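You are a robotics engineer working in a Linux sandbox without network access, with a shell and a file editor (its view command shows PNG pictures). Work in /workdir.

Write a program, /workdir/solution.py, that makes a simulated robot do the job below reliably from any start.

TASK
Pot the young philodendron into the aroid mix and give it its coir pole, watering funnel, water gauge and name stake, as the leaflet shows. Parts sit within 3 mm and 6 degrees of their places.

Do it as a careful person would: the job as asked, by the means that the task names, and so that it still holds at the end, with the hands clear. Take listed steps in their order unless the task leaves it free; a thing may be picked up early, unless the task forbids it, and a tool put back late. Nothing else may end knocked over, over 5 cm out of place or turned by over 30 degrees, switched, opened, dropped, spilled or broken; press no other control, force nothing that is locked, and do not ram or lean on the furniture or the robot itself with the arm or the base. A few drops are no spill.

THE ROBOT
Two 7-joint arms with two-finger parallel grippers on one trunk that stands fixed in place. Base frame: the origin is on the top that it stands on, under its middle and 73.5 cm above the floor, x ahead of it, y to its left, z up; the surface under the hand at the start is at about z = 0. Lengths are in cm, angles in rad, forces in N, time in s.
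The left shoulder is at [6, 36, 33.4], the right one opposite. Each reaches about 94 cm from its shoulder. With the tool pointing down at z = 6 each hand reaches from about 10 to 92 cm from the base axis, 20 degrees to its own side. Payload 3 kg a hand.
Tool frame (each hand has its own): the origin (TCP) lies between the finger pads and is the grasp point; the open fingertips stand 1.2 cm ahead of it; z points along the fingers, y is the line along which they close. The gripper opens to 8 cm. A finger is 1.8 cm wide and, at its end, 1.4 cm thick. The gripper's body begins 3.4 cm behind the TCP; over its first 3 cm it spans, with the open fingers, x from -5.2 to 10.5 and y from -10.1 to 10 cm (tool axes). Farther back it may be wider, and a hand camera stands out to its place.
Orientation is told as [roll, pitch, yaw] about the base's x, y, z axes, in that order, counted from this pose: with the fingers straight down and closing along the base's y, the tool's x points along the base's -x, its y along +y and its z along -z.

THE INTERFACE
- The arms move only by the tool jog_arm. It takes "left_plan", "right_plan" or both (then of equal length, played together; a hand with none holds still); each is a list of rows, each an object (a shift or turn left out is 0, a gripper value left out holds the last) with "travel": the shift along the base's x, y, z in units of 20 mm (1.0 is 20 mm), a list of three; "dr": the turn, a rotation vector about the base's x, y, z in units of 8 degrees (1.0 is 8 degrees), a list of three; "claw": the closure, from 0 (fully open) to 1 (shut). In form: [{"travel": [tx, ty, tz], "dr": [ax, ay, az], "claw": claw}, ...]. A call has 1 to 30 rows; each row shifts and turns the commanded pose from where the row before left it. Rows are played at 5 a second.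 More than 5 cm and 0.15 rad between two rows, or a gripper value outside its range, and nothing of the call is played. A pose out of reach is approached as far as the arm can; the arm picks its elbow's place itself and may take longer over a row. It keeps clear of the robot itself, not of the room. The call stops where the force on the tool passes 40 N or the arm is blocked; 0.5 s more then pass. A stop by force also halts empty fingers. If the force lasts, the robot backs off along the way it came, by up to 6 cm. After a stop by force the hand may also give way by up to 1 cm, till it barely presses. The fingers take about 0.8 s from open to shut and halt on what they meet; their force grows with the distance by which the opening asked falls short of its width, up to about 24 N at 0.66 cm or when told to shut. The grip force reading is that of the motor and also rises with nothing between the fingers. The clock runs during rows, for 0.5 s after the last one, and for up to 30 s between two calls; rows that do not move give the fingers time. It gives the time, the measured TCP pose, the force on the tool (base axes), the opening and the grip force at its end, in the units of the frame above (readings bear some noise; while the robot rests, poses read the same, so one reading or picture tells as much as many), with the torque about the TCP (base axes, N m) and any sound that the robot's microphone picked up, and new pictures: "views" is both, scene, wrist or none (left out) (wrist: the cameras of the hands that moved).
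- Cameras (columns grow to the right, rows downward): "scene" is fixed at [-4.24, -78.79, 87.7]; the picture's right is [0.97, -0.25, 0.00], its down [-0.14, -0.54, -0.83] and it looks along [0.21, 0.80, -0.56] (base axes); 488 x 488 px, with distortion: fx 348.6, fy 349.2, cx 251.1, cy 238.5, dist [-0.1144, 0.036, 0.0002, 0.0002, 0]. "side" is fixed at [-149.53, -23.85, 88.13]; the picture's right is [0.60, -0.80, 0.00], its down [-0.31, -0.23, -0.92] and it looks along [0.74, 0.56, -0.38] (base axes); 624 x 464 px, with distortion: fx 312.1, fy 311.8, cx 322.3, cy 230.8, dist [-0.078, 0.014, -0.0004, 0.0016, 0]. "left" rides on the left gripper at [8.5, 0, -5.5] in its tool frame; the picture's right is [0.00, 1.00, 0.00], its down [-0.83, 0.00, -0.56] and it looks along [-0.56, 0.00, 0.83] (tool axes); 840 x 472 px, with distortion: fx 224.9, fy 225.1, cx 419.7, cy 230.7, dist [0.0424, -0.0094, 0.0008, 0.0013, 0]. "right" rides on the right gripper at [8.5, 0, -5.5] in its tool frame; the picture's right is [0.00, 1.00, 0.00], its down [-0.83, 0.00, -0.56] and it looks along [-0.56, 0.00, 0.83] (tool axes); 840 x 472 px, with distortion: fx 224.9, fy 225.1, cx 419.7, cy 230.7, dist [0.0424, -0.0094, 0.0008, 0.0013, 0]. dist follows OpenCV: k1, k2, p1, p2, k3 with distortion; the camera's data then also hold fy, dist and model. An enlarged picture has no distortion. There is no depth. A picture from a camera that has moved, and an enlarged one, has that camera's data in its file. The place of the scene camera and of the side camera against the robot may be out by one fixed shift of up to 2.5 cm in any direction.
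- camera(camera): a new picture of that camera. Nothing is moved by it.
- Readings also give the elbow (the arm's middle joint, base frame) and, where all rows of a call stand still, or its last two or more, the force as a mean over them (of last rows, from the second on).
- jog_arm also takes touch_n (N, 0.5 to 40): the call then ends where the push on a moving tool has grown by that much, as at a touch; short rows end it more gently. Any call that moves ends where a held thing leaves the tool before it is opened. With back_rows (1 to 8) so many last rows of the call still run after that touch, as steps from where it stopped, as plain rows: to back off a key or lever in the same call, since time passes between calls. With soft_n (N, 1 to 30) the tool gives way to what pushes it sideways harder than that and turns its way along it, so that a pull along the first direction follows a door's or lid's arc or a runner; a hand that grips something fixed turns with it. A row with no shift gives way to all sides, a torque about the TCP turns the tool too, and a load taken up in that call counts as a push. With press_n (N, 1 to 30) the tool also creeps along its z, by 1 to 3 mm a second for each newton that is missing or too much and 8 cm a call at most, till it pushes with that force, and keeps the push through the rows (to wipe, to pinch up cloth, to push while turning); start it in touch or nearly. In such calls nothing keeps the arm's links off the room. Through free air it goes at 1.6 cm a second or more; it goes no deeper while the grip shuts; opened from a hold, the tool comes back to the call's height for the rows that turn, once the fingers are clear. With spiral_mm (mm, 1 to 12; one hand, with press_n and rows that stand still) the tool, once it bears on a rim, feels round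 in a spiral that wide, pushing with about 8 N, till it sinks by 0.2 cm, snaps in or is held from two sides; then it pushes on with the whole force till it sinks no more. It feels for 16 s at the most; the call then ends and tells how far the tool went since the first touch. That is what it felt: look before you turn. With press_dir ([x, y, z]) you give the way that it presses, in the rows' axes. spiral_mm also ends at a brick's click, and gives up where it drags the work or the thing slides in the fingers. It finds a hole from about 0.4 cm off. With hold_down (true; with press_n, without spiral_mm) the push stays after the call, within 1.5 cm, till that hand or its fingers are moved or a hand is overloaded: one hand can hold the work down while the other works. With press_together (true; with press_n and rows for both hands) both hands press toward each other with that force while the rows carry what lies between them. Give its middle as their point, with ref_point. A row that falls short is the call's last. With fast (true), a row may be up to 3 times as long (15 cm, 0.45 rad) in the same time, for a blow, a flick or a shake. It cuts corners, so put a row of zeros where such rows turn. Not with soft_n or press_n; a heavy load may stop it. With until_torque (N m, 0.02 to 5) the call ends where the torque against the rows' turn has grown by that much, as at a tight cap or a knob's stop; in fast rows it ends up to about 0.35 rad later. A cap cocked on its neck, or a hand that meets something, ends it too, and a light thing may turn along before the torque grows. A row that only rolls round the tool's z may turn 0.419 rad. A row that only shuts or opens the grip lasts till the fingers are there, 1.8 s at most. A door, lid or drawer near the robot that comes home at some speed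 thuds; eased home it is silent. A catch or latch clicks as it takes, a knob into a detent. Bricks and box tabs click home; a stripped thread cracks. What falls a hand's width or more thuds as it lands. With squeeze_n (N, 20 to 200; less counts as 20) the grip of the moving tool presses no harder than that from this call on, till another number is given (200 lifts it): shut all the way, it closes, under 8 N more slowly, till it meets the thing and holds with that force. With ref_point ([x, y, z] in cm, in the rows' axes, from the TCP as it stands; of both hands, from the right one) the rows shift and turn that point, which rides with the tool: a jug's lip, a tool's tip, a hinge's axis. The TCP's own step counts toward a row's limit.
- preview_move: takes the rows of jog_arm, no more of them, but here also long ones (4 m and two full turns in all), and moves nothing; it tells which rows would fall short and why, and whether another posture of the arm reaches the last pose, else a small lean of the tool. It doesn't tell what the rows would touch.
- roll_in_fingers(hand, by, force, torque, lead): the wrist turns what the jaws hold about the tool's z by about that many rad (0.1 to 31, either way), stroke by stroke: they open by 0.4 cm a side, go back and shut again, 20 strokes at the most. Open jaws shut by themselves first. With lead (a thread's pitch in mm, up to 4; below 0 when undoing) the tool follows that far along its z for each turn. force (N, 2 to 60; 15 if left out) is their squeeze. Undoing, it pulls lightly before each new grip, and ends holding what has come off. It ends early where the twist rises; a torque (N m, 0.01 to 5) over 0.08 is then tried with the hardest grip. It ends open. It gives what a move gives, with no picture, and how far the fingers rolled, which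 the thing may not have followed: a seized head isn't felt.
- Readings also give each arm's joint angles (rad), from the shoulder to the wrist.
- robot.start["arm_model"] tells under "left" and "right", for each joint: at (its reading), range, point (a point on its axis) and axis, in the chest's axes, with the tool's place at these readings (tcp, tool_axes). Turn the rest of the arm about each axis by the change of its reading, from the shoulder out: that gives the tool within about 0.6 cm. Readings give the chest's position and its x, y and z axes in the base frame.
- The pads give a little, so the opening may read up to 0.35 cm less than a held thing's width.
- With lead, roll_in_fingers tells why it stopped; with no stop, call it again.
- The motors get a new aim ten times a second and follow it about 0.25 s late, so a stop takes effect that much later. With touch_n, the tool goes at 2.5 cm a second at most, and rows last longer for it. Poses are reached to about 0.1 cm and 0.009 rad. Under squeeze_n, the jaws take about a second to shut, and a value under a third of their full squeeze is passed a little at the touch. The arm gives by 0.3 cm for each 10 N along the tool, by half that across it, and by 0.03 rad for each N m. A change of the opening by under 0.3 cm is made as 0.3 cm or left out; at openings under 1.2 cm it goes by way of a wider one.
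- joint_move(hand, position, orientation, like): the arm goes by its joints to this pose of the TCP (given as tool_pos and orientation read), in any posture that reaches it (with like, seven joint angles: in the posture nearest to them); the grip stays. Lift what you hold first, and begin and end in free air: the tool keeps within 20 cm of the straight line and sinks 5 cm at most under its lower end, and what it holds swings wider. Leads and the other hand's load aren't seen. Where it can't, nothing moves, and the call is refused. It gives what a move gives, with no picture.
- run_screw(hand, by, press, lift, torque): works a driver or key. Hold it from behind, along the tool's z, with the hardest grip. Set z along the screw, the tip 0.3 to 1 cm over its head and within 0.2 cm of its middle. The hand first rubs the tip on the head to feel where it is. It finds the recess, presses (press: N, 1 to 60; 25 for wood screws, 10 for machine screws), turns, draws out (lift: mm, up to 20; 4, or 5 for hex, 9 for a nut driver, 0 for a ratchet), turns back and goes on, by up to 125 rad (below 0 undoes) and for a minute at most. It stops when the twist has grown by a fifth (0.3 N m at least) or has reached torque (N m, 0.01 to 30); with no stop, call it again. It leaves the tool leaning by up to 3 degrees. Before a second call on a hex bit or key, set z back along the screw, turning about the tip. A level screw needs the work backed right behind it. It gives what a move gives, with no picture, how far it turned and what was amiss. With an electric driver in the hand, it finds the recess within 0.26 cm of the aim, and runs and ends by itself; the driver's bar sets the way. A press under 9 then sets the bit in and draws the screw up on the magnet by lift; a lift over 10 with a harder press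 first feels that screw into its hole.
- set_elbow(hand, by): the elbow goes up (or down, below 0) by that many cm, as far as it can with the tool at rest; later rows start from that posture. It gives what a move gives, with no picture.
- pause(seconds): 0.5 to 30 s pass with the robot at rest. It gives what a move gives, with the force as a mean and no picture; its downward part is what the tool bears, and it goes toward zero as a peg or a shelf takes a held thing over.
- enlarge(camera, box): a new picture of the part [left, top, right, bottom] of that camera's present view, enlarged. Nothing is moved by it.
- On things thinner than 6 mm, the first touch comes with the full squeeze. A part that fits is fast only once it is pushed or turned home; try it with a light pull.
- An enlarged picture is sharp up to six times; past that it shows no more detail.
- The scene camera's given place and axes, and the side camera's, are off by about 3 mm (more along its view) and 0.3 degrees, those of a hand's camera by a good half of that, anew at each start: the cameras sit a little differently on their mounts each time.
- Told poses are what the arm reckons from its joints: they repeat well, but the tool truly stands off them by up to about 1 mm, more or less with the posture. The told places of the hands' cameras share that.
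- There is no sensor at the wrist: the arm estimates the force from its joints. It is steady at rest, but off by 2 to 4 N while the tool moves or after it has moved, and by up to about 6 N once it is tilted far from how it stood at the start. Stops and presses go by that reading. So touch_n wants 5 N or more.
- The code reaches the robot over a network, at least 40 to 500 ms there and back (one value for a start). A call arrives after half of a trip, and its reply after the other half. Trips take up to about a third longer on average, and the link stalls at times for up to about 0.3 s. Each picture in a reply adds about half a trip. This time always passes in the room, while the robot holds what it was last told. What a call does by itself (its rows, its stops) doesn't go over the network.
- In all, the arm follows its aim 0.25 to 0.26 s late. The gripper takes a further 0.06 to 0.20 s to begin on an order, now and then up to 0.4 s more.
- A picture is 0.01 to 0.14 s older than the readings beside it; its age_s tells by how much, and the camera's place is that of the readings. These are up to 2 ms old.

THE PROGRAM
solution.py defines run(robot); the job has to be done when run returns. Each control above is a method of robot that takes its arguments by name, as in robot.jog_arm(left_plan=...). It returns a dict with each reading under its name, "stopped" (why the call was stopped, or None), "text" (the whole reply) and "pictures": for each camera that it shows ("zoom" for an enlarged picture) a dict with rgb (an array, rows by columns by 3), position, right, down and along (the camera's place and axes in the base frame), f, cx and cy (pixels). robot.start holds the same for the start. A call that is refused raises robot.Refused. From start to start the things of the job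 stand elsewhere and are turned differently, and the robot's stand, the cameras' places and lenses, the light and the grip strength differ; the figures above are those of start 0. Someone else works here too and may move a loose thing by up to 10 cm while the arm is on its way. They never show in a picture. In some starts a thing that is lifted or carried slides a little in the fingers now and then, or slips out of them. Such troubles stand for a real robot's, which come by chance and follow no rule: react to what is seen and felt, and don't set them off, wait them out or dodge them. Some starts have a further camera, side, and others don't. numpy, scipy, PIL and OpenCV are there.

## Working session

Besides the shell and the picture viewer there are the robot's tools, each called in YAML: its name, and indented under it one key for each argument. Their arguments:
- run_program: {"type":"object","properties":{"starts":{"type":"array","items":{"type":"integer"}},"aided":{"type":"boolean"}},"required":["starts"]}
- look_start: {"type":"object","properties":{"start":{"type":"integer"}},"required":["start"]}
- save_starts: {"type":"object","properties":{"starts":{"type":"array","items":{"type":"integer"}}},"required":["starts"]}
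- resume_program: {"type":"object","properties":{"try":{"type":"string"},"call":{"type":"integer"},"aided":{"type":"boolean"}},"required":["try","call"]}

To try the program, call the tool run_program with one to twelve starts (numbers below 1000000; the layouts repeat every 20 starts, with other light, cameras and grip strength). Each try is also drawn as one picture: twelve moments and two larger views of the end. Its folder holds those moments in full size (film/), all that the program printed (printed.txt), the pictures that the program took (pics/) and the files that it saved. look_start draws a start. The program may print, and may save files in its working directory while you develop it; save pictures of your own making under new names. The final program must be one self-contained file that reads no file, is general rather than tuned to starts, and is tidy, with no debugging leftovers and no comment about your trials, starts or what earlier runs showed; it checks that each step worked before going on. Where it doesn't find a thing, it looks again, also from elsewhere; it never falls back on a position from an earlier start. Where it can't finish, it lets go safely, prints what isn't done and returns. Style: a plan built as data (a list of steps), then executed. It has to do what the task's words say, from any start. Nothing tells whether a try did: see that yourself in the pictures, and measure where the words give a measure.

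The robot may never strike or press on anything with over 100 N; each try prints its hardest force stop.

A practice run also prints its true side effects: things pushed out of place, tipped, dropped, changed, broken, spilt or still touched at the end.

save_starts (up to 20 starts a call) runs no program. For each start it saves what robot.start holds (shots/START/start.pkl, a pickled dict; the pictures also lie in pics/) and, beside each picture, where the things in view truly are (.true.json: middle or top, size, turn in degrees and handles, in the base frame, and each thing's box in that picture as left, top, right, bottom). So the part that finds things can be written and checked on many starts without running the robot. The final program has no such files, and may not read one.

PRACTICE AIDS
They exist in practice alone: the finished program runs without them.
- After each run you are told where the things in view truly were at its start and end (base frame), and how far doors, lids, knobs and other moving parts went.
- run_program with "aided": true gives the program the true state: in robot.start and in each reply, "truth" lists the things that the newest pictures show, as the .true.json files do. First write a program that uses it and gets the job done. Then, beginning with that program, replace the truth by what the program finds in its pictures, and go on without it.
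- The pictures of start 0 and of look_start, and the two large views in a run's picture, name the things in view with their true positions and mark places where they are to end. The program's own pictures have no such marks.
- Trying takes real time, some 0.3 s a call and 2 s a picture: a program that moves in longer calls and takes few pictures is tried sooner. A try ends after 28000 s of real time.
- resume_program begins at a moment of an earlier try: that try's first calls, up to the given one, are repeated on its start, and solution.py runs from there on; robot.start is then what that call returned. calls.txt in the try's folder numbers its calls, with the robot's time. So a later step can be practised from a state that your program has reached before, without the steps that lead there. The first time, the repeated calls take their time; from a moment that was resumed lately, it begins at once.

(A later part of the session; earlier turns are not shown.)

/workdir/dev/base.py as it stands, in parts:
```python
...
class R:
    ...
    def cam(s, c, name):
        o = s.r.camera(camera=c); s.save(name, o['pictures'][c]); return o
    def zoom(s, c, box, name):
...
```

View /workdir/view/a.png

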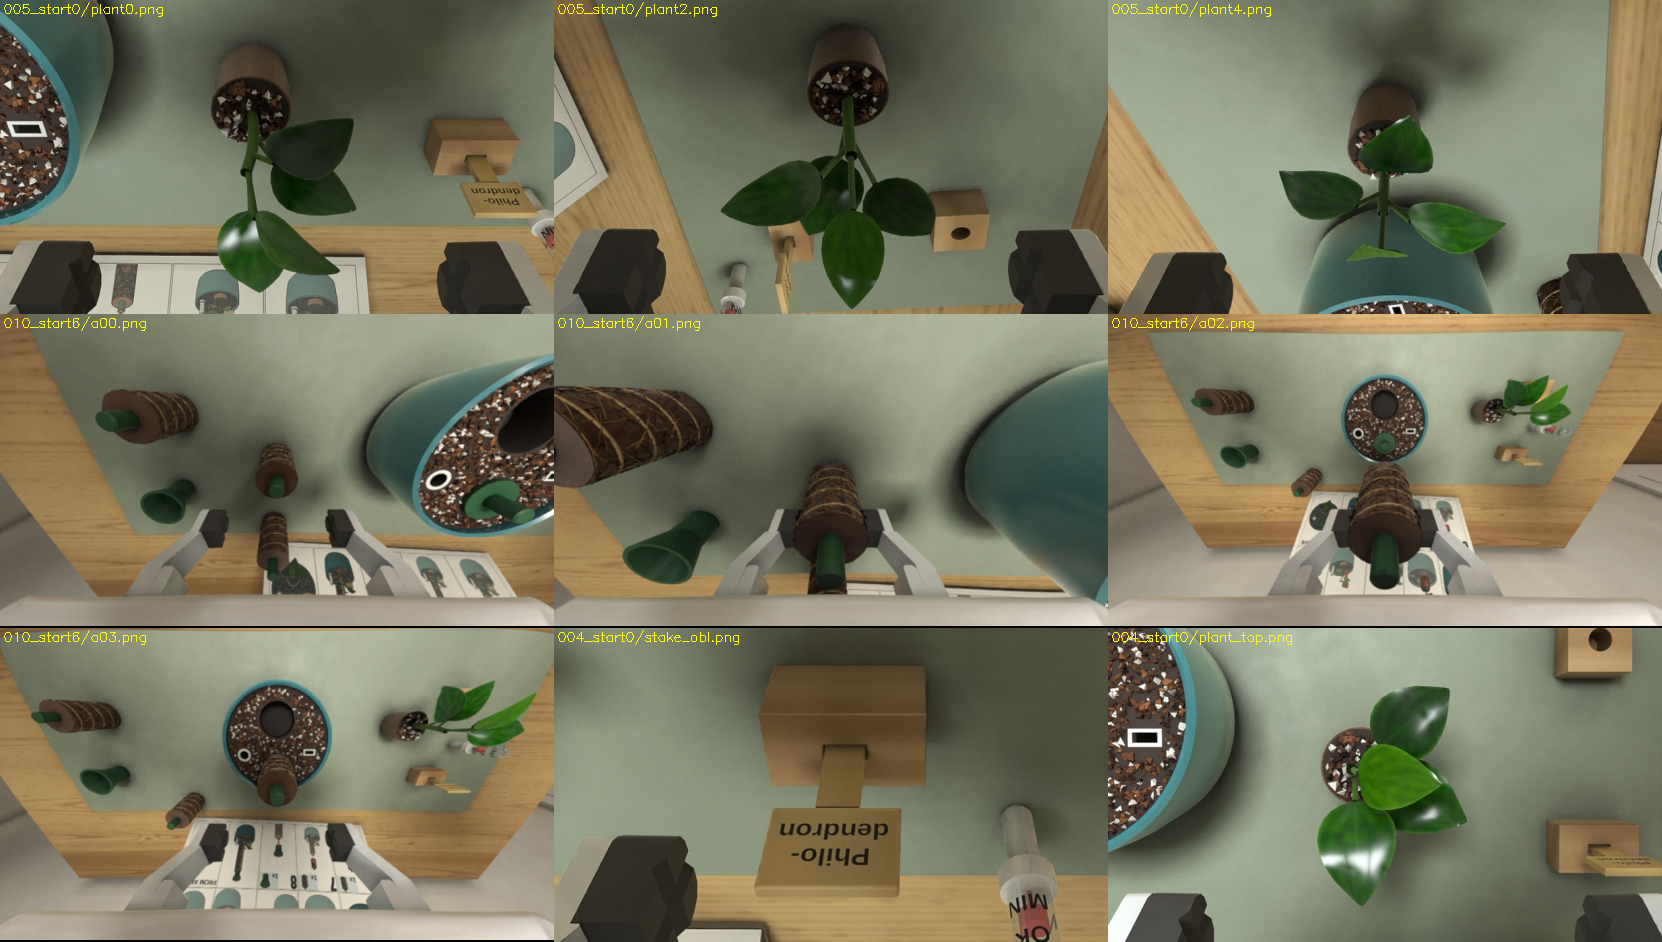

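```bash
mkdir -p /workdir/dev/src && cd /workdir/dev/src && cat > 1_geometry.py <<'E'
"""Pots a young philodendron and fits its water gauge, name stake, coir pole and funnel.

Lengths are in cm and angles in rad. A pose is a 4 x 4 matrix; a stance is the tool's
[x, y, z, roll, pitch, yaw], with the yaw counted on past half a turn as the wrist does.
"""
import math
from collections import namedtuple

import cv2
import numpy as np
from scipy.optimize import least_squares
from scipy.spatial.transform import Rotation

DEG = math.pi / 180
FINGERS_DOWN = np.diag([-1.0, 1.0, -1.0, 1.0])


class Trouble(Exception):
    """A step did not work out."""


# ---------------------------------------------------------------- geometry

def pose(x=0.0, y=0.0, z=0.0, roll=0.0, pitch=0.0, yaw=0.0):
    matrix = np.eye(4)
    matrix[:3, :3] = Rotation.from_euler('xyz', [roll, pitch, yaw]).as_matrix()
    matrix[:3, 3] = x, y, z
    return matrix


def nudge(step):
    """The pose of a shift and a rotation vector."""
    matrix = np.eye(4)
    matrix[:3, :3] = cv2.Rodrigues(np.array(step[3:], float))[0]
    matrix[:3, 3] = step[:3]
    return matrix


def inverse(matrix):
    return np.linalg.inv(matrix)


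def moved(matrix, points):
    """Points carried by a pose, or by each of a stack of poses."""
    return points @ np.swapaxes(matrix[..., :3, :3], -1, -2) + matrix[..., None, :3, 3]


def tilt(matrix):
    return math.acos(np.clip(matrix[2, 2], -1, 1))


def heading(matrix):
    return math.atan2(matrix[1, 0] - matrix[0, 1], matrix[0, 0] + matrix[1, 1])


def wrapped(angle, around=0.0):
    return (angle - around + math.pi) % math.tau - math.pi + around


def apart(a, b):
    return float(np.linalg.norm(a[:3, 3] - b[:3, 3]))


def tool_poses(stances):
    stances = np.atleast_2d(stances)
    matrices = np.tile(np.eye(4), (len(stances), 1, 1))
    matrices[:, :3, :3] = Rotation.from_euler('xyz', stances[:, 3:]).as_matrix()
    matrices[:, :3, 3] = stances[:, :3]
    return matrices @ FINGERS_DOWN


def raised(stance, by):
    return stance + np.array([0, 0, by, 0, 0, 0])


def lattice(low, high, spacing):
    """Points on the faces of a box."""
    axes = [np.linspace(a, b, max(2, math.ceil((b - a) / spacing) + 1)) for a, b in zip(low, high)]
    points = np.stack(np.meshgrid(*axes), -1).reshape(-1, 3)
    return points[(np.isclose(points, low) | np.isclose(points, high)).any(1)]
E
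cat > 2_shapes.py <<'E'


# ---------------------------------------------------------------- the things

Piece = namedtuple('Piece', 'colour points bulk')
Grip = namedtuple('Grip', 'point headings pitch opening width')
Shape = namedtuple('Shape', 'name pieces round grips')

ANY_HEADING = tuple(np.arange(0, 360, 15) * DEG)


def drum(colour, low, high, radius, top_radius=None, at=(0.0, 0.0)):
    """An upright cylinder or cone; a disc where low and high are the same."""
    top_radius = top_radius or radius
    turn = np.linspace(0, math.tau, 48 if radius > 3 else 32, endpoint=False)
    rings = [np.stack([at[0] + r * np.cos(turn), at[1] + r * np.sin(turn), np.full(len(turn), h)], 1)
             for r, h in sorted({(radius, low), (top_radius, high)})]
    bulk = [(*at, low + (high - low) * t, radius + (top_radius - radius) * t)
            for t in np.linspace(0, 1, math.ceil((high - low) / 2) + 1)]
    return Piece(colour, np.concatenate(rings), np.array(bulk))


def block(colour, low, high, size, at=(0.0, 0.0)):
    corners = np.array([(at[0] + sx * size[0] / 2, at[1] + sy * size[1] / 2, h)
                        for h in sorted({low, high}) for sx in (-1, 1) for sy in (-1, 1)])
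    bulk = lattice(corners.min(0), corners.max(0), 2.0)
    return Piece(colour, corners, np.c_[bulk, np.full(len(bulk), 0.2)])


def leaf(base, tip, side):
    along = np.linspace(0, 1, 10)[:, None]
    rib = np.array(base) + along * (np.array(tip) - base)
    half = np.sin(math.pi * along ** 0.75) * side
    outline = np.concatenate([rib + half, (rib - half)[1:-1]])
    return Piece('leaf', outline, np.c_[outline[::2], np.full(len(outline[::2]), 0.6)])


PLANTER = Shape('planter', (
    drum('teal', 0, 9.05, 6.5, 7.5),
    drum('soil', 9.05, 9.05, 7.0),
    drum('hole', 8.5, 8.5, 2.3, at=(0, -3.2)),
    drum('white', 8.6, 8.6, 0.95, at=(4.8, 1.6)),
    drum('hole', 8.6, 8.6, 0.65, at=(4.8, 1.6)),
    block('white', 8.6, 8.6, (1.75, 0.95), at=(-4.7, 1.2)),
    block('hole', 8.6, 8.6, (1.3, 0.5), at=(-4.7, 1.2)),
    drum('green', 8.5, 9.0, 2.0, at=(0, 3.4)),
    drum('green', 9.0, 11.0, 0.7, at=(0, 3.4)),
), False, ())

PLANT = Shape('philodendron', (
    drum('pot', 0, 4.6, 1.7, 2.1),
    drum('leaf', 4.6, 10, 0.3),
    leaf((0, -0.35, 12.7), (0.69, -3.56, 15.16), (1.3, 0.3, 0)),
    leaf((-1.33, -0.43, 11.0), (-5.37, -1.93, 12.4), (0.6, -1.7, 0)),
    leaf((1.3, -0.85, 10.4), (4.71, -3.28, 10.9), (0.9, 1.3, 0)),
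    leaf((-0.2, -1.6, 9.5), (-0.99, -5.81, 9.9), (1.6, -0.3, 0)),
), False, (Grip((0.25, -1.5, 13.7), (282 * DEG, 102 * DEG), 10 * DEG, 4.4, 1.2),))

GAUGE = Shape('water gauge', (
    drum('white', 0, 2.8, 0.56),
    drum('white', 2.8, 3.6, 1.0),
    drum('clear', 3.6, 7.8, 0.8),
    drum('red', 4.3, 5.1, 0.5),
), True, (Grip((0, 0, 6.4), ANY_HEADING, 10 * DEG, 4.0, 1.55),))

STAKE = Shape('name stake', (
    block('bamboo', 0, 5.0, (1.2, 0.4)),
    block('bamboo', 5.0, 7.1, (3.6, 0.4)),
), False, (Grip((-0.3, 0, 6.2), (0, 180 * DEG), 20 * DEG, 2.4, 0.4),))

POLE = Shape('pole section', (
    drum('coir', 0, 7, 2.1),
    drum('clay', 7, 7, 2.1),
    drum('green', 7, 9, 0.7),
), True, (Grip((0, 0, 6.0), ANY_HEADING, 10 * DEG, 6.8, 4.1),))

FUNNEL = Shape('funnel', (
    drum('green', 0, 2.4, 1.6),
    drum('green', 2.4, 4.8, 1.7, 2.6),
), True, (Grip((0, 0, 2.0), ANY_HEADING, 0, 7.4, 3.15),))

HOLDER = Shape('holder', (block('wood', 0, 2.6, (4.4, 2.6)),), False, ())
REST = Shape('rest', (block('wood', 0, 2.6, (4.0, 4.0)),), False, ())


class Thing:
    """A shape and where its foot is."""

    def __init__(self, shape, at):
        self.shape = shape
        self.at = at

    def columns(self):
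        """Rows of x, y, top and radius: what a hand coming from above has to miss."""
        bulk = np.concatenate([piece.bulk for piece in self.shape.pieces])
        points = moved(self.at, bulk[:, :3])
        points[:, 2] += bulk[:, 3] * math.sin(tilt(self.at))
        return np.c_[points, bulk[:, 3]]


# ---------------------------------------------------------------- the plan

Step = namedtuple('Step', 'title shape hand seat depth')

PLAN = (
    Step('plant in its pocket', PLANT, 'left', pose(0, -3.2, 5.6), 3.0),
    Step('water gauge in the ring', GAUGE, 'left', pose(4.8, 1.6, 5.8), 2.8),
    Step('name stake in the slot', STAKE, 'left', pose(-4.7, 1.2, 5.6), 3.0),
    Step('first pole section', POLE, 'right', pose(0, 3.4, 9.0), 2.0),
    Step('second pole section', POLE, 'right', pose(0, 3.4, 16.0), 2.0),
    Step('third pole section', POLE, 'right', pose(0, 3.4, 23.0), 2.0),
    Step('funnel on the pole', FUNNEL, 'right', pose(0, 3.4, 30.0), 2.0),
)
E
cat > 4_hand.py <<'E'


# ---------------------------------------------------------------- the arms

class Arm:
    """Kinematics of one arm, for judging stances before going there."""

    def __init__(self, model, chest):
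        self.rest = np.array(model['at'])
        self.limits = np.array(model['range'])
        self.points = moved(chest, np.array(model['point']))
        self.axes = np.array(model['axis']) @ chest[:3, :3].T
        tool = np.eye(4)
        tool[:3, :3] = np.array(model['tool_axes']).T
        tool[:3, 3] = model['tcp']
        self.tool = chest @ tool
        roll_sense = -np.sign(self.axes[6] @ self.tool[:3, 2])
        self.middle_yaw = roll_sense * self.limits[6].mean()

    def stances(self, poses):
        """The stances of tool poses, each with the yaw that the wrist can take."""
        angles = Rotation.from_matrix((poses @ FINGERS_DOWN)[:, :3, :3]).as_euler('xyz')
        out = poses[:, :3, 3] - self.points[0]
        angles[:, 2] = wrapped(angles[:, 2], np.arctan2(out[:, 1], out[:, 0]) + self.middle_yaw)
        return np.c_[poses[:, :3, 3], angles]

    def chain(self, joints):
        frame = np.tile(np.eye(4), (len(joints), 1, 1))
        points, axes = [], []
        for point, axis, turn in zip(self.points, self.axes, (joints - self.rest).T):
            points.append(frame[:, :3, :3] @ point + frame[:, :3, 3])
            axes.append(frame[:, :3, :3] @ axis)
            step = np.tile(np.eye(4), (len(joints), 1, 1))
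            step[:, :3, :3] = Rotation.from_rotvec(np.outer(turn, axis)).as_matrix()
            step[:, :3, 3] = point - step[:, :3, :3] @ point
            frame = frame @ step
        return np.stack(points, 1), np.stack(axes, 1), frame @ self.tool

    def solve(self, stances):
        """The joints' places at each stance, and the least room left to a joint's limit."""
        first = self.stances(self.tool[None])
        joints = np.tile(self.rest, (len(stances), 1))
        ease = np.array([1, 1, 1, 0, 1, 0, 0]) * 0.15
        for share in (*np.linspace(0.1, 1, 10), 1, 1, 1, 1):
            goal = tool_poses(first + share * (stances - first))
            points, axes, tool = self.chain(joints)
            turn = Rotation.from_matrix(goal[:, :3, :3] @ tool[:, :3, :3].swapaxes(1, 2)).as_rotvec()
            error = np.c_[(goal - tool)[:, :3, 3] / 30, turn]
            jacobian = np.concatenate([np.cross(axes, tool[:, None, :3, 3] - points) / 30, axes], 2)
            pull = (self.rest - joints) * ease
            wanted = error - np.einsum('nj,nji->ni', pull, jacobian)
            normal = jacobian.swapaxes(1, 2) @ jacobian + 1e-3 * np.eye(6)
            joints = joints + pull + (jacobian @ np.linalg.solve(normal, wanted[..., None]))[..., 0]
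            joints = np.clip(joints, *self.limits.T)
        room = np.minimum(joints - self.limits[:, 0], self.limits[:, 1] - joints).min(1)
        return points, np.where(np.linalg.norm(error, axis=1) < 0.02, room, -1.0)


def hand_boxes(opening):
    """The gripper as boxes in the tool's frame: fingers first."""
    boxes = []
    for side in (-1, 1):
        for inner, outer, back, front in ((0, 1.4, -0.6, 1.2), (0.5, 3.0, -3.4, -0.6)):
            low, high = sorted(side * (opening / 2 + y) for y in (inner, outer))
            boxes.append(((-0.9, low, back), (0.9, high, front)))
    return boxes + [((-2.1, -10.2, -10.3), (2.1, 10.2, -3.4)), ((-5.2, -1.6, -8.3), (-2.1, 1.6, -4.4)),
                    ((6.8, -1.6, -7.8), (10.5, 1.6, -3.8)), ((2.1, -1.2, -12.0), (8.5, 1.2, -7.8)),
                    ((-3.0, -9.5, -14.0), (3.0, 9.5, -12.0))]


class Hand:
    """One gripper with its arm and its camera."""

    LENS = {'left': (8.5, 0.0, -5.5), 'right': (8.52, 0.0, -5.34)}
    LENS_TILT = 34.2 * DEG

    def __init__(self, robot, side):
        self.robot, self.side = robot, side
        self.reading = robot.start
        chest = np.eye(4)
        chest[:3, :3] = np.array(robot.start['chest axes']).T
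        chest[:3, 3] = robot.start['chest position']
        self.arm = Arm(robot.start['arm_model'][side], chest)
        self.yaw = self.arm.stances(self.arm.tool[None])[0, 5]
        self.outward = 1 if side == 'left' else -1
        picture = robot.start['pictures'].get(side) or robot.camera(camera=side)['pictures'][side]
        self.wide = View(picture)
        self.mount = inverse(self.tool) @ self.wide.camera
        self.correction = None
        self.load = None

    @property
    def stance(self):
        stance = np.r_[self.reading[self.side + '_tool_pos'], self.reading[self.side + '_orientation']]
        stance[5] = wrapped(stance[5], self.yaw)
        return stance

    @property
    def tool(self):
        return tool_poses(self.stance)[0]

    @property
    def width(self):
        return self.reading[self.side + '_gripper_width']

    def balls(self, stances, opening):
        """Centres and radii of balls that cover hand and forearm, and the room in the joints."""
        tools = tool_poses(stances)
        skin = np.concatenate([lattice(low, high, 1.7) for low, high in hand_boxes(opening)])
        flange = np.array([(0, 0, z) for z in (-16.0, -19.0, -22.0)])
        joints, room = self.arm.solve(stances)
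        links = [tools[:, :3, 3] - 20.7 * tools[:, :3, 2], joints[:, 5], joints[:, 3]]
        wrist = [links[0] + t * (links[1] - links[0]) for t in (0.5, 1)]
        forearm = [links[1] + t * (links[2] - links[1]) for t in np.linspace(0.1, 1, 8)]
        centres = np.concatenate([moved(tools, np.r_[skin, flange]), np.stack(wrist + forearm, 1)], 1)
        radii = np.r_[np.zeros(len(skin)), np.full(3, 5.2), np.full(10, 7.0)]
        return centres, radii, room

    def jog(self, rows, **options):
        self.reading = self.robot.jog_arm(**{self.side + '_plan': rows}, **options)
        return self.reading['stopped']

    def glide(self, goal, pace=None, **options):
        """A straight move that starts and ends softly; gives the reason if it was stopped."""
        pace = pace or (2.2 if self.load else 3.2)
        start = self.stance
        change = goal - start
        count = max(np.linalg.norm(change[:3]) / pace, np.abs(change[3:]).sum() / 0.11)
        shares = np.minimum(1.0, 0.4 * np.arange(1, math.ceil(count) + 3))
        shares = np.cumsum(np.r_[0, np.minimum(shares, shares[::-1])]) if count > 1 else np.arange(2)
        path = start + np.outer(shares / shares[-1], change)
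        tools = tool_poses(path)
        turns = Rotation.from_matrix(tools[1:, :3, :3] @ tools[:-1, :3, :3].swapaxes(1, 2)).as_rotvec()
        rows = [{'travel': (shift / 2).tolist(), 'dr': (turn / (8 * DEG)).tolist()}
                for shift, turn in zip(np.diff(path[:, :3], axis=0), turns)]
        for first in range(0, len(rows), 30):
            self.yaw = path[min(first + 15, len(rows)), 5]
            stopped = self.jog(rows[first:first + 30], **options)
            self.yaw = self.stance[5]
            if stopped:
                return stopped
        return None

    def settle(self):
        self.reading = self.robot.pause(seconds=0.5)

    def open(self, width):
        self.jog([{'claw': float(np.clip(1 - width / 8, 0, 1))}] * 2)

    def shut(self):
        self.jog([{'claw': 1.0}] * 4, squeeze_n=GRIP_FORCE)

    def lens(self, tool):
        return tool @ self.mount @ (np.eye(4) if self.correction is None else self.correction)

    def look(self, points=None):
        """A picture, enlarged on the given points."""
        if points is None:
            picture = self.robot.camera(camera=self.side)['pictures'][self.side]
        else:
            box = self.wide.frame(moved(inverse(self.lens(self.tool)), points))
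            picture = self.robot.enlarge(camera=self.side, box=box)['pictures']['zoom']
        return View(picture, self)
E
cat > 3_view_min.py <<'E'


GRIP_FORCE = 20


class View:
    def __init__(self, picture, hand=None):
        self.picture = picture
        self.told = np.eye(4)
        self.told[:3, :3] = np.stack([picture['right'], picture['down'], picture['along']], 1)
        self.told[:3, 3] = picture['position']
        self.camera = self.told
        self.focal = np.array([picture['f'], picture.get('fy', picture['f'])])
        self.centre = np.array([picture['cx'], picture['cy']])
        self.bend = picture.get('dist', np.zeros(5))
        self.size = np.array(picture['rgb'].shape[1::-1])

    def pixels(self, points):
        flat = points[..., :2] / np.maximum(points[..., 2:], 0.5)
        k1, k2, p1, p2, _ = self.bend
        if k1 or k2:
            x, y = flat[..., 0], flat[..., 1]
            rr = x * x + y * y
            gain = 1 + (k1 + k2 * np.minimum(rr, 5)) * np.minimum(rr, 5)
            flat = np.stack([x * gain + 2 * p1 * x * y + p2 * (rr + 2 * x * x),
                             y * gain + 2 * p2 * x * y + p1 * (rr + 2 * y * y)], -1)
        return flat * self.focal + self.centre

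    def frame(self, points):
        pixels = np.clip(self.pixels(points), 0, self.size)
        low, high = pixels.min(0) - 10, pixels.max(0) + 10
        half = np.maximum((high - low) / 2, (70, 40))
        half = np.minimum(np.maximum(half, half[::-1] * (1.3, 0.56)), self.size / 2)
        middle = np.clip((low + high) / 2, half, self.size - half)
        return [int(v) for v in (*(middle - half), *(middle + half))]
E
cat > 5_bench.py <<'E'


# ---------------------------------------------------------------- keeping clear

Grasp = namedtuple('Grasp', 'grip pick place')


def outline(thing):
    return moved(thing.at, np.concatenate([piece.points for piece in thing.shape.pieces]))


class Bench:
    """What stands where, and which ways are free."""

    BOARD_FAR_SIDE = 19.0
    EASEL_SLOPE = 60 * DEG
    EASEL_HEIGHT = 27.0

    def __init__(self):
        self.planter = None
        self.middle = None
        self.fitted = []
        self.loose = []

    @property
    def level(self):
        return self.planter.at[2, 3]

    def things(self):
        return ([self.planter] if self.planter else []) + self.fitted + self.loose

    def clearance(self, centres, radii, skip=None):
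        """For each row of balls, the least gap to the things and to the leaflet's easel."""
        if not self.planter:
            return (centres[..., 2] - radii).min(1) - self.EASEL_HEIGHT
        ahead = centres[..., 0] - self.middle[0] - self.BOARD_FAR_SIDE
        slope = centres[..., 2] * math.cos(self.EASEL_SLOPE) - ahead * math.sin(self.EASEL_SLOPE)
        gaps = (np.maximum(slope, centres[..., 2] - self.EASEL_HEIGHT) - radii).min(1)
        x, y, z = np.moveaxis(centres.astype(np.float32), -1, 0)
        radii = radii.astype(np.float32)
        for thing in self.things():
            if thing is not skip:
                for cx, cy, top, radius in thing.columns().astype(np.float32):
                    out, up = np.hypot(x - cx, y - cy) - radius, z - top
                    gap = np.hypot(np.maximum(out, 0), np.maximum(up, 0)) - radii
                    gaps = np.minimum(gaps, gap.min(1))
        return gaps

    def strain(self, hand, stances, opening, skip=None):
        """How tight each stance is: 0 with room all round, infinite where it can't be taken."""
        cost = np.full(len(stances), np.inf)
        tools = tool_poses(stances)
        steep = -tools[:, 2, 2] > math.cos(70 * DEG)
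        if steep.any():
            centres, radii, room = hand.balls(stances[steep], opening)
            gap = self.clearance(centres, radii, skip)
            floor = (centres[..., 2] - radii).min(1) - self.level
            tight = np.maximum(0, 3 - gap) ** 2 + 40 * np.maximum(0, 0.3 - room) ** 2 * 5
            cost[steep] = np.where((gap > 0.5) & (floor > 0.3) & (room > 0.06), tight, np.inf)
        return cost

    def grasp(self, hand, thing, seat):
        """The best way to take a thing that also lets the hand put it on its seat."""
        best, least = None, np.inf
        for grip in thing.shape.grips:
            pitches = grip.pitch + np.arange(*thing.shape_pitches) * DEG
            holds = np.array([[pose(*grip.point, 0, pitch, yaw) @ FINGERS_DOWN for yaw in grip.headings]
                              for pitch in pitches])
            picks = hand.arm.stances(thing.at @ holds.reshape(-1, 4, 4))
            places = hand.arm.stances(seat @ holds.reshape(-1, 4, 4))
            at_pick = self.strain(hand, picks, grip.opening, thing).reshape(holds.shape[:2])
            at_place = self.strain(hand, places, grip.width + 2, thing).reshape(holds.shape[:2])
            picks, places = (s.reshape(*holds.shape[:2], 6) for s in (picks, places))
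            swing = np.abs(picks[:, :, None, 5] - places[:, None, :, 5])
            cost = at_pick[:, :, None] + at_place[:, None, :] + 0.3 * swing + 0.1 * np.abs(places[:, None, :, 5])
            cost += (np.abs(pitches - grip.pitch) / (12 * DEG))[:, None, None]
            if not thing.shape.round:
                cost += np.where(np.eye(len(grip.headings)), 2.0 * np.arange(len(grip.headings)), np.inf)
            if cost.min() < least:
                least = cost.min()
                p, i, j = np.unravel_index(cost.argmin(), cost.shape)
                best = Grasp(grip, picks[p, i], places[p, j])
        return best

    def route(self, hand, goal):
        """Stances that lead up, across and down to a goal, no higher than need be."""
        start = hand.stance
        across = start + np.outer(np.linspace(0, 1, 25), goal - start)
        across[:, 2] = height = max(start[2], goal[2])
        centres, radii, _ = hand.balls(across, hand.width)
        if hand.load:
            bulk = np.concatenate([piece.points[::3] for piece in hand.load.shape.pieces])
            centres = np.concatenate([centres, moved(tool_poses(across) @ hand.load.at, bulk)], 1)
            radii = np.r_[radii, np.zeros(len(bulk))]
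        gaps = self.clearance(centres, radii)
        wanted = np.minimum(2.5, np.interp(np.arange(25), (0, 3, 21, 24), (gaps[0], 2.5, 2.5, gaps[-1])))
        while (gaps < np.maximum(wanted, 1.0) - 0.01).any() and height < 60:
            height += 1.5
            centres[..., 2] += 1.5
            gaps = self.clearance(centres, radii)
        across[:, 2] = height
        return [across[0], across[-1], goal]
E
cat > 6_job_aided.py <<'E'


import pickle, os
Thing.shape_pitches = (-60, 46, 5)
NAMES = {'planter': ('planter', (0, 0, 5.5)), 'philodendron': ('philodendron', (-0.33, -1.83, 7.6)),
         'water gauge': ('gauge', (0, 0, 3.9)), 'name stake': ('stake', (0, 0, 3.55)),
         'pole section': ('pole', (0, 0, 4.5)), 'funnel': ('funnel', (0, 0, 2.4))}


class Spy:
    def __init__(self, robot):
        self.robot = robot; self.start = robot.start; self.Refused = robot.Refused
        self.truth = list(robot.start['truth']); self.tag = ''; self.n = 0; self.log = []; self.last = robot.start; self.calls = 0
    def __getattr__(self, name):
        def call(**kw):
            out = getattr(self.robot, name)(**kw)
            self.calls += 1
            if out.get('stopped'): print('   stopped', self.calls, out['stopped'][:90])
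            for line in out['text'].split('\n'):
                if 'sound' in line.lower() or 'hear' in line.lower() or 'thud' in line.lower(): print('   >>', self.calls, line[:150])
            if 'left_tool_pos' in out:
                self.last = out
                self.log.append((self.tag, {k: v for k, v in out.items() if k not in ('pictures', 'truth')}))
            if out.get('pictures'):
                self.truth = out['truth']
                for c, pic in out['pictures'].items():
                    self.n += 1
                    f = 'd%03d_%s' % (self.n, self.tag)
                    cv2.imwrite(f + '.png', pic['rgb'][..., ::-1])
                    meta = {k: v for k, v in pic.items() if k != 'rgb'}
                    pickle.dump(dict(meta=meta, truth=out['truth'], side=kw.get('camera'), box=kw.get('box'),
                                     reading={k: v for k, v in self.last.items() if k not in ('pictures', 'truth', 'arm_model')}), open(f + '.pkl', 'wb'))
            return out
        return call
    def true(self, shape):
        key, c = NAMES[shape.name]
        out = []
        for t in self.truth:
            if key in t['name']:
                at = pose(*t['centre'], yaw=t['yaw'] * DEG * (not shape.round)) @ pose(*(-np.array(c)))
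                if t['tilt'] < 3 and abs(at[2, 3] - 0.9) < 0.11: at[2, 3] = 0.9
                out.append((at, t))
        return out


class Job:
    def __init__(self, robot):
        self.robot = robot
        self.hands = {side: Hand(robot, side) for side in ('left', 'right')}
        self.bench = Bench()

    def travel(self, hand, goal):
        for stance in self.bench.route(hand, goal):
            if np.abs(stance - hand.stance).max() > 0.05 and hand.glide(stance):
                raise Trouble('the arm was stopped on its way')
        if np.abs(goal - hand.stance).max() > 0.3: print('   short', (goal - hand.stance).round(2))

    def aim(self, hand, target, distance, yaw, pitch):
        turn = pose(pitch=pitch, yaw=yaw) @ FINGERS_DOWN
        lens = hand.lens(turn)
        return np.r_[target - lens[:3, 3] - distance * (lens[:3, 2] - 0.12 * lens[:3, 1]), 0, pitch, yaw]

    def park(self, hand):
        self.travel(hand, np.array([38, 48 * hand.outward, 38, 0, 0, 0.0]))

    def find_planter(self, hand):
        self.travel(hand, np.array([46, 8 * hand.outward, 36, 0, Hand.LENS_TILT, 0.0]))
        self.robot.tag = 'first'; hand.look()
        self.bench.planter = Thing(PLANTER, self.robot.true(PLANTER)[0][0])
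        self.bench.middle = self.bench.planter.at[:2, 3].copy()

    def calibrate(self, hand):
        top = self.bench.planter.at[:3, 3] + (0, 0, 9)
        for yaw, distance, pitch in ((0, 32, 34), (-75, 22, 20), (-150, 22, 34), (65, 22, 10)):
            self.travel(hand, self.aim(hand, top, distance, yaw * DEG * hand.outward, pitch * DEG))
            hand.settle()
            self.robot.tag = 'calib_' + hand.side; hand.look(moved(self.bench.planter.at, PLANTER.pieces[1].points * (1.1, 1.1, 1)))
        hand.correction = np.eye(4)

    def survey(self, hand):
        x, y = self.bench.middle
        self.travel(hand, np.array([x + 11, y + 23 * hand.outward, 30, 0, Hand.LENS_TILT, 0.0]))
        self.robot.tag = 'survey_' + hand.side
        hand.look(np.array([(x - 15, y - 2 * hand.outward, 1), (x + 18, y + 46 * hand.outward, 1)]))
        hand.look()
        self.refresh()

    def refresh(self):
        loose = []
        for shape in (PLANT, GAUGE, STAKE, POLE, FUNNEL):
            for at, t in self.robot.true(shape):
                if np.hypot(*(at[:2, 3] - self.bench.planter.at[:2, 3])) > 7.5:
                    loose.append(Thing(shape, at))
                    if t['tilt'] > 4: print('   TILTED', t)
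        seen = {t.shape.name for t in loose}
        loose += [t for t in self.bench.loose if t.shape.name not in seen and t.shape.grips]
        x, y = self.bench.middle
        self.bench.loose = loose + [Thing(HOLDER, pose(x + 8.1, y + 30, 0.9, yaw=-90 * DEG)), Thing(REST, pose(x - 6, y + 30, 0.9))]

    def seen(self, thing):
        found = self.robot.true(thing.shape)
        return min(found, key=lambda f: apart(f[0], thing.at)) if found else (None, None)

    def do(self, step):
        hand, bench = self.hands[step.hand], self.bench
        key = NAMES[step.shape.name][0]
        other = self.hands['left' if step.hand == 'right' else 'right']
        if other.stance[1] * other.outward < 45: self.park(other)
        hand.open(8)
        self.survey(hand)
        seat = bench.planter.at @ step.seat
        thing = min((t for t in bench.loose if t.shape is step.shape), key=lambda t: apart(t.at, seat))
        if self.seen(thing)[1]['tilt'] > 5: raise Trouble('lying')
        for _ in range(4):
            grasp = bench.grasp(hand, thing, seat)
            if not grasp: raise Trouble('no grasp')
            hand.open(grasp.grip.opening)
            self.travel(hand, raised(grasp.pick, 6.0))
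            hand.settle()
            self.robot.tag = 'hover_' + key; hand.look(outline(thing))
            at, t = self.seen(thing)
            if at is not None and apart(at, thing.at) < 0.3: break
            print('   MOVED', thing.at[:3, 3].round(1), t)
            hand.look(); at, t = self.seen(thing); self.refresh()
            thing = min((t for t in bench.loose if t.shape is step.shape), key=lambda t: apart(t.at, at))
        if hand.glide(grasp.pick, 1.2, touch_n=8): raise Trouble('touched')
        hand.settle()
        self.robot.tag = 'around_' + key; hand.look(outline(thing))
        at, t = self.seen(thing)
        if apart(at, thing.at) > 0.15: print('   MOVED2', thing.at[:3, 3].round(1), t)
        hand.shut()
        bench.loose.remove(thing)
        hand.load = Thing(thing.shape, inverse(hand.tool) @ thing.at)
        print(key, 'pick', grasp.pick[:3].round(1), (grasp.pick[4:] / DEG).round(), 'place', (grasp.place[4:] / DEG).round(), 'w', hand.width)
        def held(tag):
            expect = Thing(thing.shape, hand.tool @ hand.load.at)
            self.robot.tag = tag + '_' + key; hand.look(outline(expect))
            at, t = self.seen(expect)
            if at is None: print('   UNSEEN', tag, hand.width); return
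            off = at[:3, 3] - expect.at[:3, 3]
            if np.abs(off).max() > 0.13 or t['tilt'] > 1: print('   SLID', tag, off.round(2), 'tool', (hand.tool[:3, :3].T @ off).round(2), 'tilt', t['tilt'], 'w', hand.width)
            return off
        held('gripped')
        hand.glide(raised(hand.stance, 4.0), 1.2)
        held('lifted')
        goal = seat if not thing.shape.round else seat @ pose(yaw=grasp.place[5] + heading(hand.tool @ hand.load.at) - hand.stance[5] - heading(seat))
        place = hand.arm.stances((goal @ inverse(hand.load.at))[None])[0]
        self.travel(hand, raised(place, step.depth + 2.5))
        hand.settle()
        if hand.width < 0.2:
            self.robot.tag = 'lost_' + key; hand.look()
            print('   LOST', self.robot.true(thing.shape)); hand.load = None
            return False
        self.robot.tag = 'over_' + key; hand.look(np.r_[outline(bench.planter), outline(Thing(thing.shape, seat))])
        at, t = self.seen(bench.planter)
        if apart(at, bench.planter.at) > 0.1: print('   PLANTER MOVED', t)
        off = held('high')
        if off is not None and np.abs(off).max() > 0.13: place[:3] -= off
        hand.glide(raised(place, step.depth + 0.8), 1.0)
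        hand.settle()
        self.robot.tag = 'near_' + key; hand.look(np.r_[outline(Thing(thing.shape, hand.tool @ hand.load.at)), outline(Thing(thing.shape, seat))])
        hand.glide(raised(place, -0.15), 0.3, touch_n=6)
        gap = hand.stance[2] - place[2]
        if gap > 0.25:
            print('   STUCK', round(gap, 2))
            hand.jog([{}] * 3, press_n=10, press_dir=[0, 0, -1], spiral_mm=4)
            print('   spiral', hand.reading['text'][:300].replace('\n', '|'), (hand.stance - place)[:3].round(2))
        hand.open(min(8, grasp.grip.opening))
        hand.load = None
        placed = Thing(thing.shape, seat)
        hand.glide(raised(hand.stance, 6.0), 1.2)
        hand.settle()
        self.robot.tag = 'done_' + key; hand.look(outline(placed))
        at, t = self.seen(placed)
        print('   placed gap %.2f' % gap, (at[:3, 3] - seat[:3, 3]).round(2), t['tilt'], t['yaw'] if not thing.shape.round else '')
        bench.fitted.append(placed)
        return True


def run(robot):
    robot = Spy(robot)
    job = Job(robot)
    left, right = job.hands['left'], job.hands['right']
    try:
        job.park(right)
        job.find_planter(left)
        job.calibrate(left)
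        job.park(left)
        job.calibrate(right)
        for step in PLAN:
            for _ in range(3):
                try:
                    if job.do(step): break
                except Trouble as e:
                    print('TROUBLE', step.title, e)
                    h = job.hands[step.hand]; h.open(8); h.load = None; h.glide(raised(h.stance, 8)); break
        job.park(right)
    finally:
        pickle.dump(robot.log, open('log.pkl', 'wb'))
        print('time', robot.last['time'], 'calls', robot.calls, 'pics', robot.n)
E
cat 1_geometry.py 2_shapes.py 3_view_min.py 4_hand.py 5_bench.py 6_job_aided.py > /workdir/solution.py
cd /workdir && cat > dev/t_plan.py <<'E'
import pickle, json, time, sys, numpy as np
exec(open('/workdir/solution.py').read())
np.set_printoptions(precision=1, suppress=True, linewidth=160)
class Fake:
    class Refused(Exception): pass
for s in map(int, sys.argv[1:]):
    f=Fake(); f.start=pickle.load(open(f'/workdir/shots/{s}/start.pkl','rb'))
    import glob
    T=[]
    for g in glob.glob(f'/workdir/shots/{s}/pics/*true.json'):
        for t in json.load(open(g))['things']:
            if not any(u['centre']==t['centre'] for u in T): T.append(t)
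    f.start['truth']=T
    r=Spy(f); job=Job(r); b=job.bench
    b.planter=Thing(PLANTER, r.true(PLANTER)[0][0]); b.middle=b.planter.at[:2,3].copy(); job.refresh()
    out=f'{s:2d} '; t0=time.time()
    for step in PLAN:
        seat=b.planter.at@step.seat
        c=[t for t in b.loose if t.shape is step.shape]
        if c:
            th=min(c,key=lambda t:apart(t.at,seat)); h=job.hands[step.hand]
            g=b.grasp(h,th,seat)
            if g is None: out+=' NONE |'
            else:
                ga=[b.clearance(*h.balls(x[None],w)[:2],th)[0] for x,w in ((g.pick,g.grip.opening),(g.place,g.grip.width+2))]
                out+=' p%d %d>%d c%.1f,%.1f |'%(round(g.pick[4]/DEG),round(g.pick[5]/DEG),round(g.place[5]/DEG),*np.minimum(ga,9))
            b.loose.remove(th)
        else: out+=' - |'
        b.fitted.append(Thing(step.shape,seat))
    print(out,'%.0fs'%(time.time()-t0))
E
python dev/t_plan.py $(seq 0 19)
```

```text
 0  p15 -93>12 c8.2,8.9 | p15 0>0 c3.9,1.0 | NONE | p20 15>15 c3.3,1.1 | p10 0>0 c3.1,3.6 | p10 0>0 c4.8,3.6 | p-10 60>60 c8.2,0.9 | 9s
 1  p35 53>-168 c9.0,8.8 | p40 90>15 c3.1,1.7 | NONE | p10 15>30 c2.4,0.9 | p10 135>135 c3.0,3.6 | p10 0>0 c4.6,3.6 | p5 135>135 c9.0,0.9 | 9s
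 2  p15 -55>-168 c8.7,8.9 | p15 -30>0 c3.2,1.0 | NONE | p20 15>15 c3.0,1.1 | p10 -30>-30 c2.6,3.6 | p10 -15>-15 c3.2,3.6 | p-10 60>60 c8.7,0.9 | 9s
 3  p-15 -166>-168 c7.8,8.9 | p30 -150>-75 c2.8,1.4 | NONE | p20 -30>15 c2.9,1.1 | p10 0>0 c3.7,3.6 | p50 0>0 c4.3,3.5 | p5 0>0 c5.4,0.9 | 9s
 4  p10 -77>-168 c5.8,8.9 | p35 15>15 c2.9,1.5 | NONE | p20 -45>15 c1.7,1.1 | p10 -15>-15 c2.8,3.6 | p25 15>15 c5.3,3.5 | p0 0>0 c6.4,0.9 | 9s
 5  p45 25>-168 c6.1,8.8 | p40 15>15 c1.3,1.7 | NONE | p10 -15>30 c2.3,0.9 | p20 -45>-45 c3.0,3.5 | p50 0>0 c6.5,3.5 | p0 0>0 c6.8,0.9 | 9s
 6  p-30 -187>-168 c7.3,6.8 | p15 -180>0 c4.3,1.0 | NONE | p10 120>30 c3.9,0.9 | p10 0>0 c3.9,3.6 | p30 15>15 c3.3,3.4 | p0 0>0 c8.9,0.9 | 9sTraceback (most recent call last):
  File "/workdir/dev/t_plan.py", line 15, in <module>
    b.planter=Thing(PLANTER, r.true(PLANTER)[0][0]); b.middle=b.planter.at[:2,3].copy(); job.refresh()
                             ~~~~~~~~~~~~~~~^^^
IndexError: list index out of range
```

```bash
cd /workdir && cat > dev/t_place.py <<'E'
import pickle, json, time, sys, numpy as np
exec(open('/workdir/solution.py').read())
np.set_printoptions(precision=1, suppress=True, linewidth=200)
class Fake:
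    class Refused(Exception): pass
f=Fake(); f.start=pickle.load(open(f'/workdir/shots/0/start.pkl','rb')); f.start['truth']=[]
job=Job(Spy(f)); b=job.bench
b.planter=Thing(PLANTER,pose(32,0,0.9,yaw=-90*DEG)); b.middle=np.array([32,0.])
for step in PLAN[:4]:
    seat=b.planter.at@step.seat; h=job.hands[step.hand]; g=step.shape.grips[0]
    if step.shape is not PLANT:
        print(step.title)
        hd=g.headings[::2] if step.shape.round else g.headings
        for p in range(-50,61,10):
            st=h.arm.stances(seat@np.array([pose(*g.point,0,p*DEG,y)@FINGERS_DOWN for y in hd]))
            c,r,room=h.balls(st,g.width+2)
            if p==-50: print('    ',' '.join('%5d'%y for y in st[:,5]/DEG))
            print('%4d'%p,' '.join('%4.1f%s'%(x,' ' if m>0.06 else '*') for x,m in zip(b.clearance(c,r),room)))
    b.fitted.append(Thing(step.shape,seat))
E
python dev/t_place.py
```

```text
water gauge in the ring
       -90   -59   -29     0    30    60  -270  -239  -210  -180  -149  -120
 -50  0.0  -0.5* -1.9*  0.0*  0.0*  0.0*  0.6   1.7   1.2   0.9   0.2   0.0 
 -40  0.0   0.0* -1.1*  0.0*  0.0*  0.0*  0.4   1.5   1.2   1.1   0.0   0.0 
 -30  0.0   0.0   0.0   0.0*  0.0*  0.0*  0.1   1.5   1.2   1.3   0.0   0.0 
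 -20  0.0   0.0   0.0   0.0   0.0*  0.0*  0.0   1.5   1.2   1.4   0.0   0.0 
 -10  0.0   0.0   0.0   0.0   0.0   0.0*  0.0   1.5   1.2   1.3   0.0   0.0 
   0  0.0   0.0   0.0   0.0   0.0   0.0*  0.0*  1.0   0.4   0.4   0.0   0.0 
  10  0.0   0.1   0.0   0.8   0.0   0.0   0.0*  0.0   0.0   0.1   0.0   0.0 
  20  0.0   0.2   0.0   1.0   0.0   0.0   0.0*  0.0   0.0   0.0   0.0   0.0 
  30  0.1   1.3   0.8   1.2   0.0   0.0   0.0*  0.0   0.0   0.0   0.0   0.0 
  40  0.4   1.5   1.2   1.1   0.0   0.0   0.0   0.0  -1.1   0.0   0.0   0.0 
  50  0.6   1.7   1.2   0.9   0.2   0.0   0.0* -0.5* -1.9   0.0   0.0   0.0 
  60  0.7   1.8   1.2   0.7   0.8   0.0   0.0* -2.2* -1.2   0.0   0.0   0.0 
name stake in the slot
       -89  -270
 -50  0.2   0.0 
 -40  0.0   0.0 
 -30  0.0   0.0 
 -20  0.0   0.0 
 -10  0.0   0.0*
   0  0.0   0.0*
  10  0.0   0.0*
  20  0.0   0.0*
  30  0.0   0.0 
  40  0.0   0.0*
  50  0.0   0.2*
  60  0.0   0.4*
first pole section
       270   -59   -29     0    30    60    89   120   149   180   210   239
 -50  0.0   0.0*  0.0*  0.0*  0.0*  0.0*  0.0   1.0   0.5   0.6   0.9   0.1 
 -40  0.0   0.0*  0.0*  0.0*  0.0*  0.0*  0.0   0.9   0.3   0.6   0.9   0.1 
 -30  0.0   0.0*  0.0*  0.0   0.0   0.0   0.0   0.8   0.1   0.6   0.9   0.2 
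 -20  0.0   0.0*  0.0   0.0   0.0   0.0   0.0   0.8   0.0   0.6   1.0   0.1 
 -10  0.0*  0.0*  0.0   0.0   0.5   0.0   0.0   0.6   0.1   0.4   1.1   0.0 
   0  0.0*  0.0   0.2   0.0   0.4   0.0   0.0   0.0   0.2   0.3   1.2   0.0 
  10  0.0*  0.6   0.1   0.1   0.9   0.0   0.0   0.0   0.2   0.4   0.6   0.0 
  20  0.0*  0.8   0.0   0.6   1.0   0.1   0.0   0.0   0.3   0.0   0.1   0.0*
  30  0.0*  0.8   0.1   0.6   0.9   0.2   0.0   0.0   0.0   0.0   0.0   0.0 
  40  0.0   0.9   0.3   0.6   0.9   0.1   0.0   0.0   0.0   0.0   0.0   0.0*
  50  0.0*  1.0   0.5   0.6   0.9   0.1   0.0   0.0   0.0   0.0   0.0   0.0*
  60  0.0*  1.1   0.5   0.5   1.0   0.1   0.0   0.0   0.0  -0.8   0.0   0.0*
```

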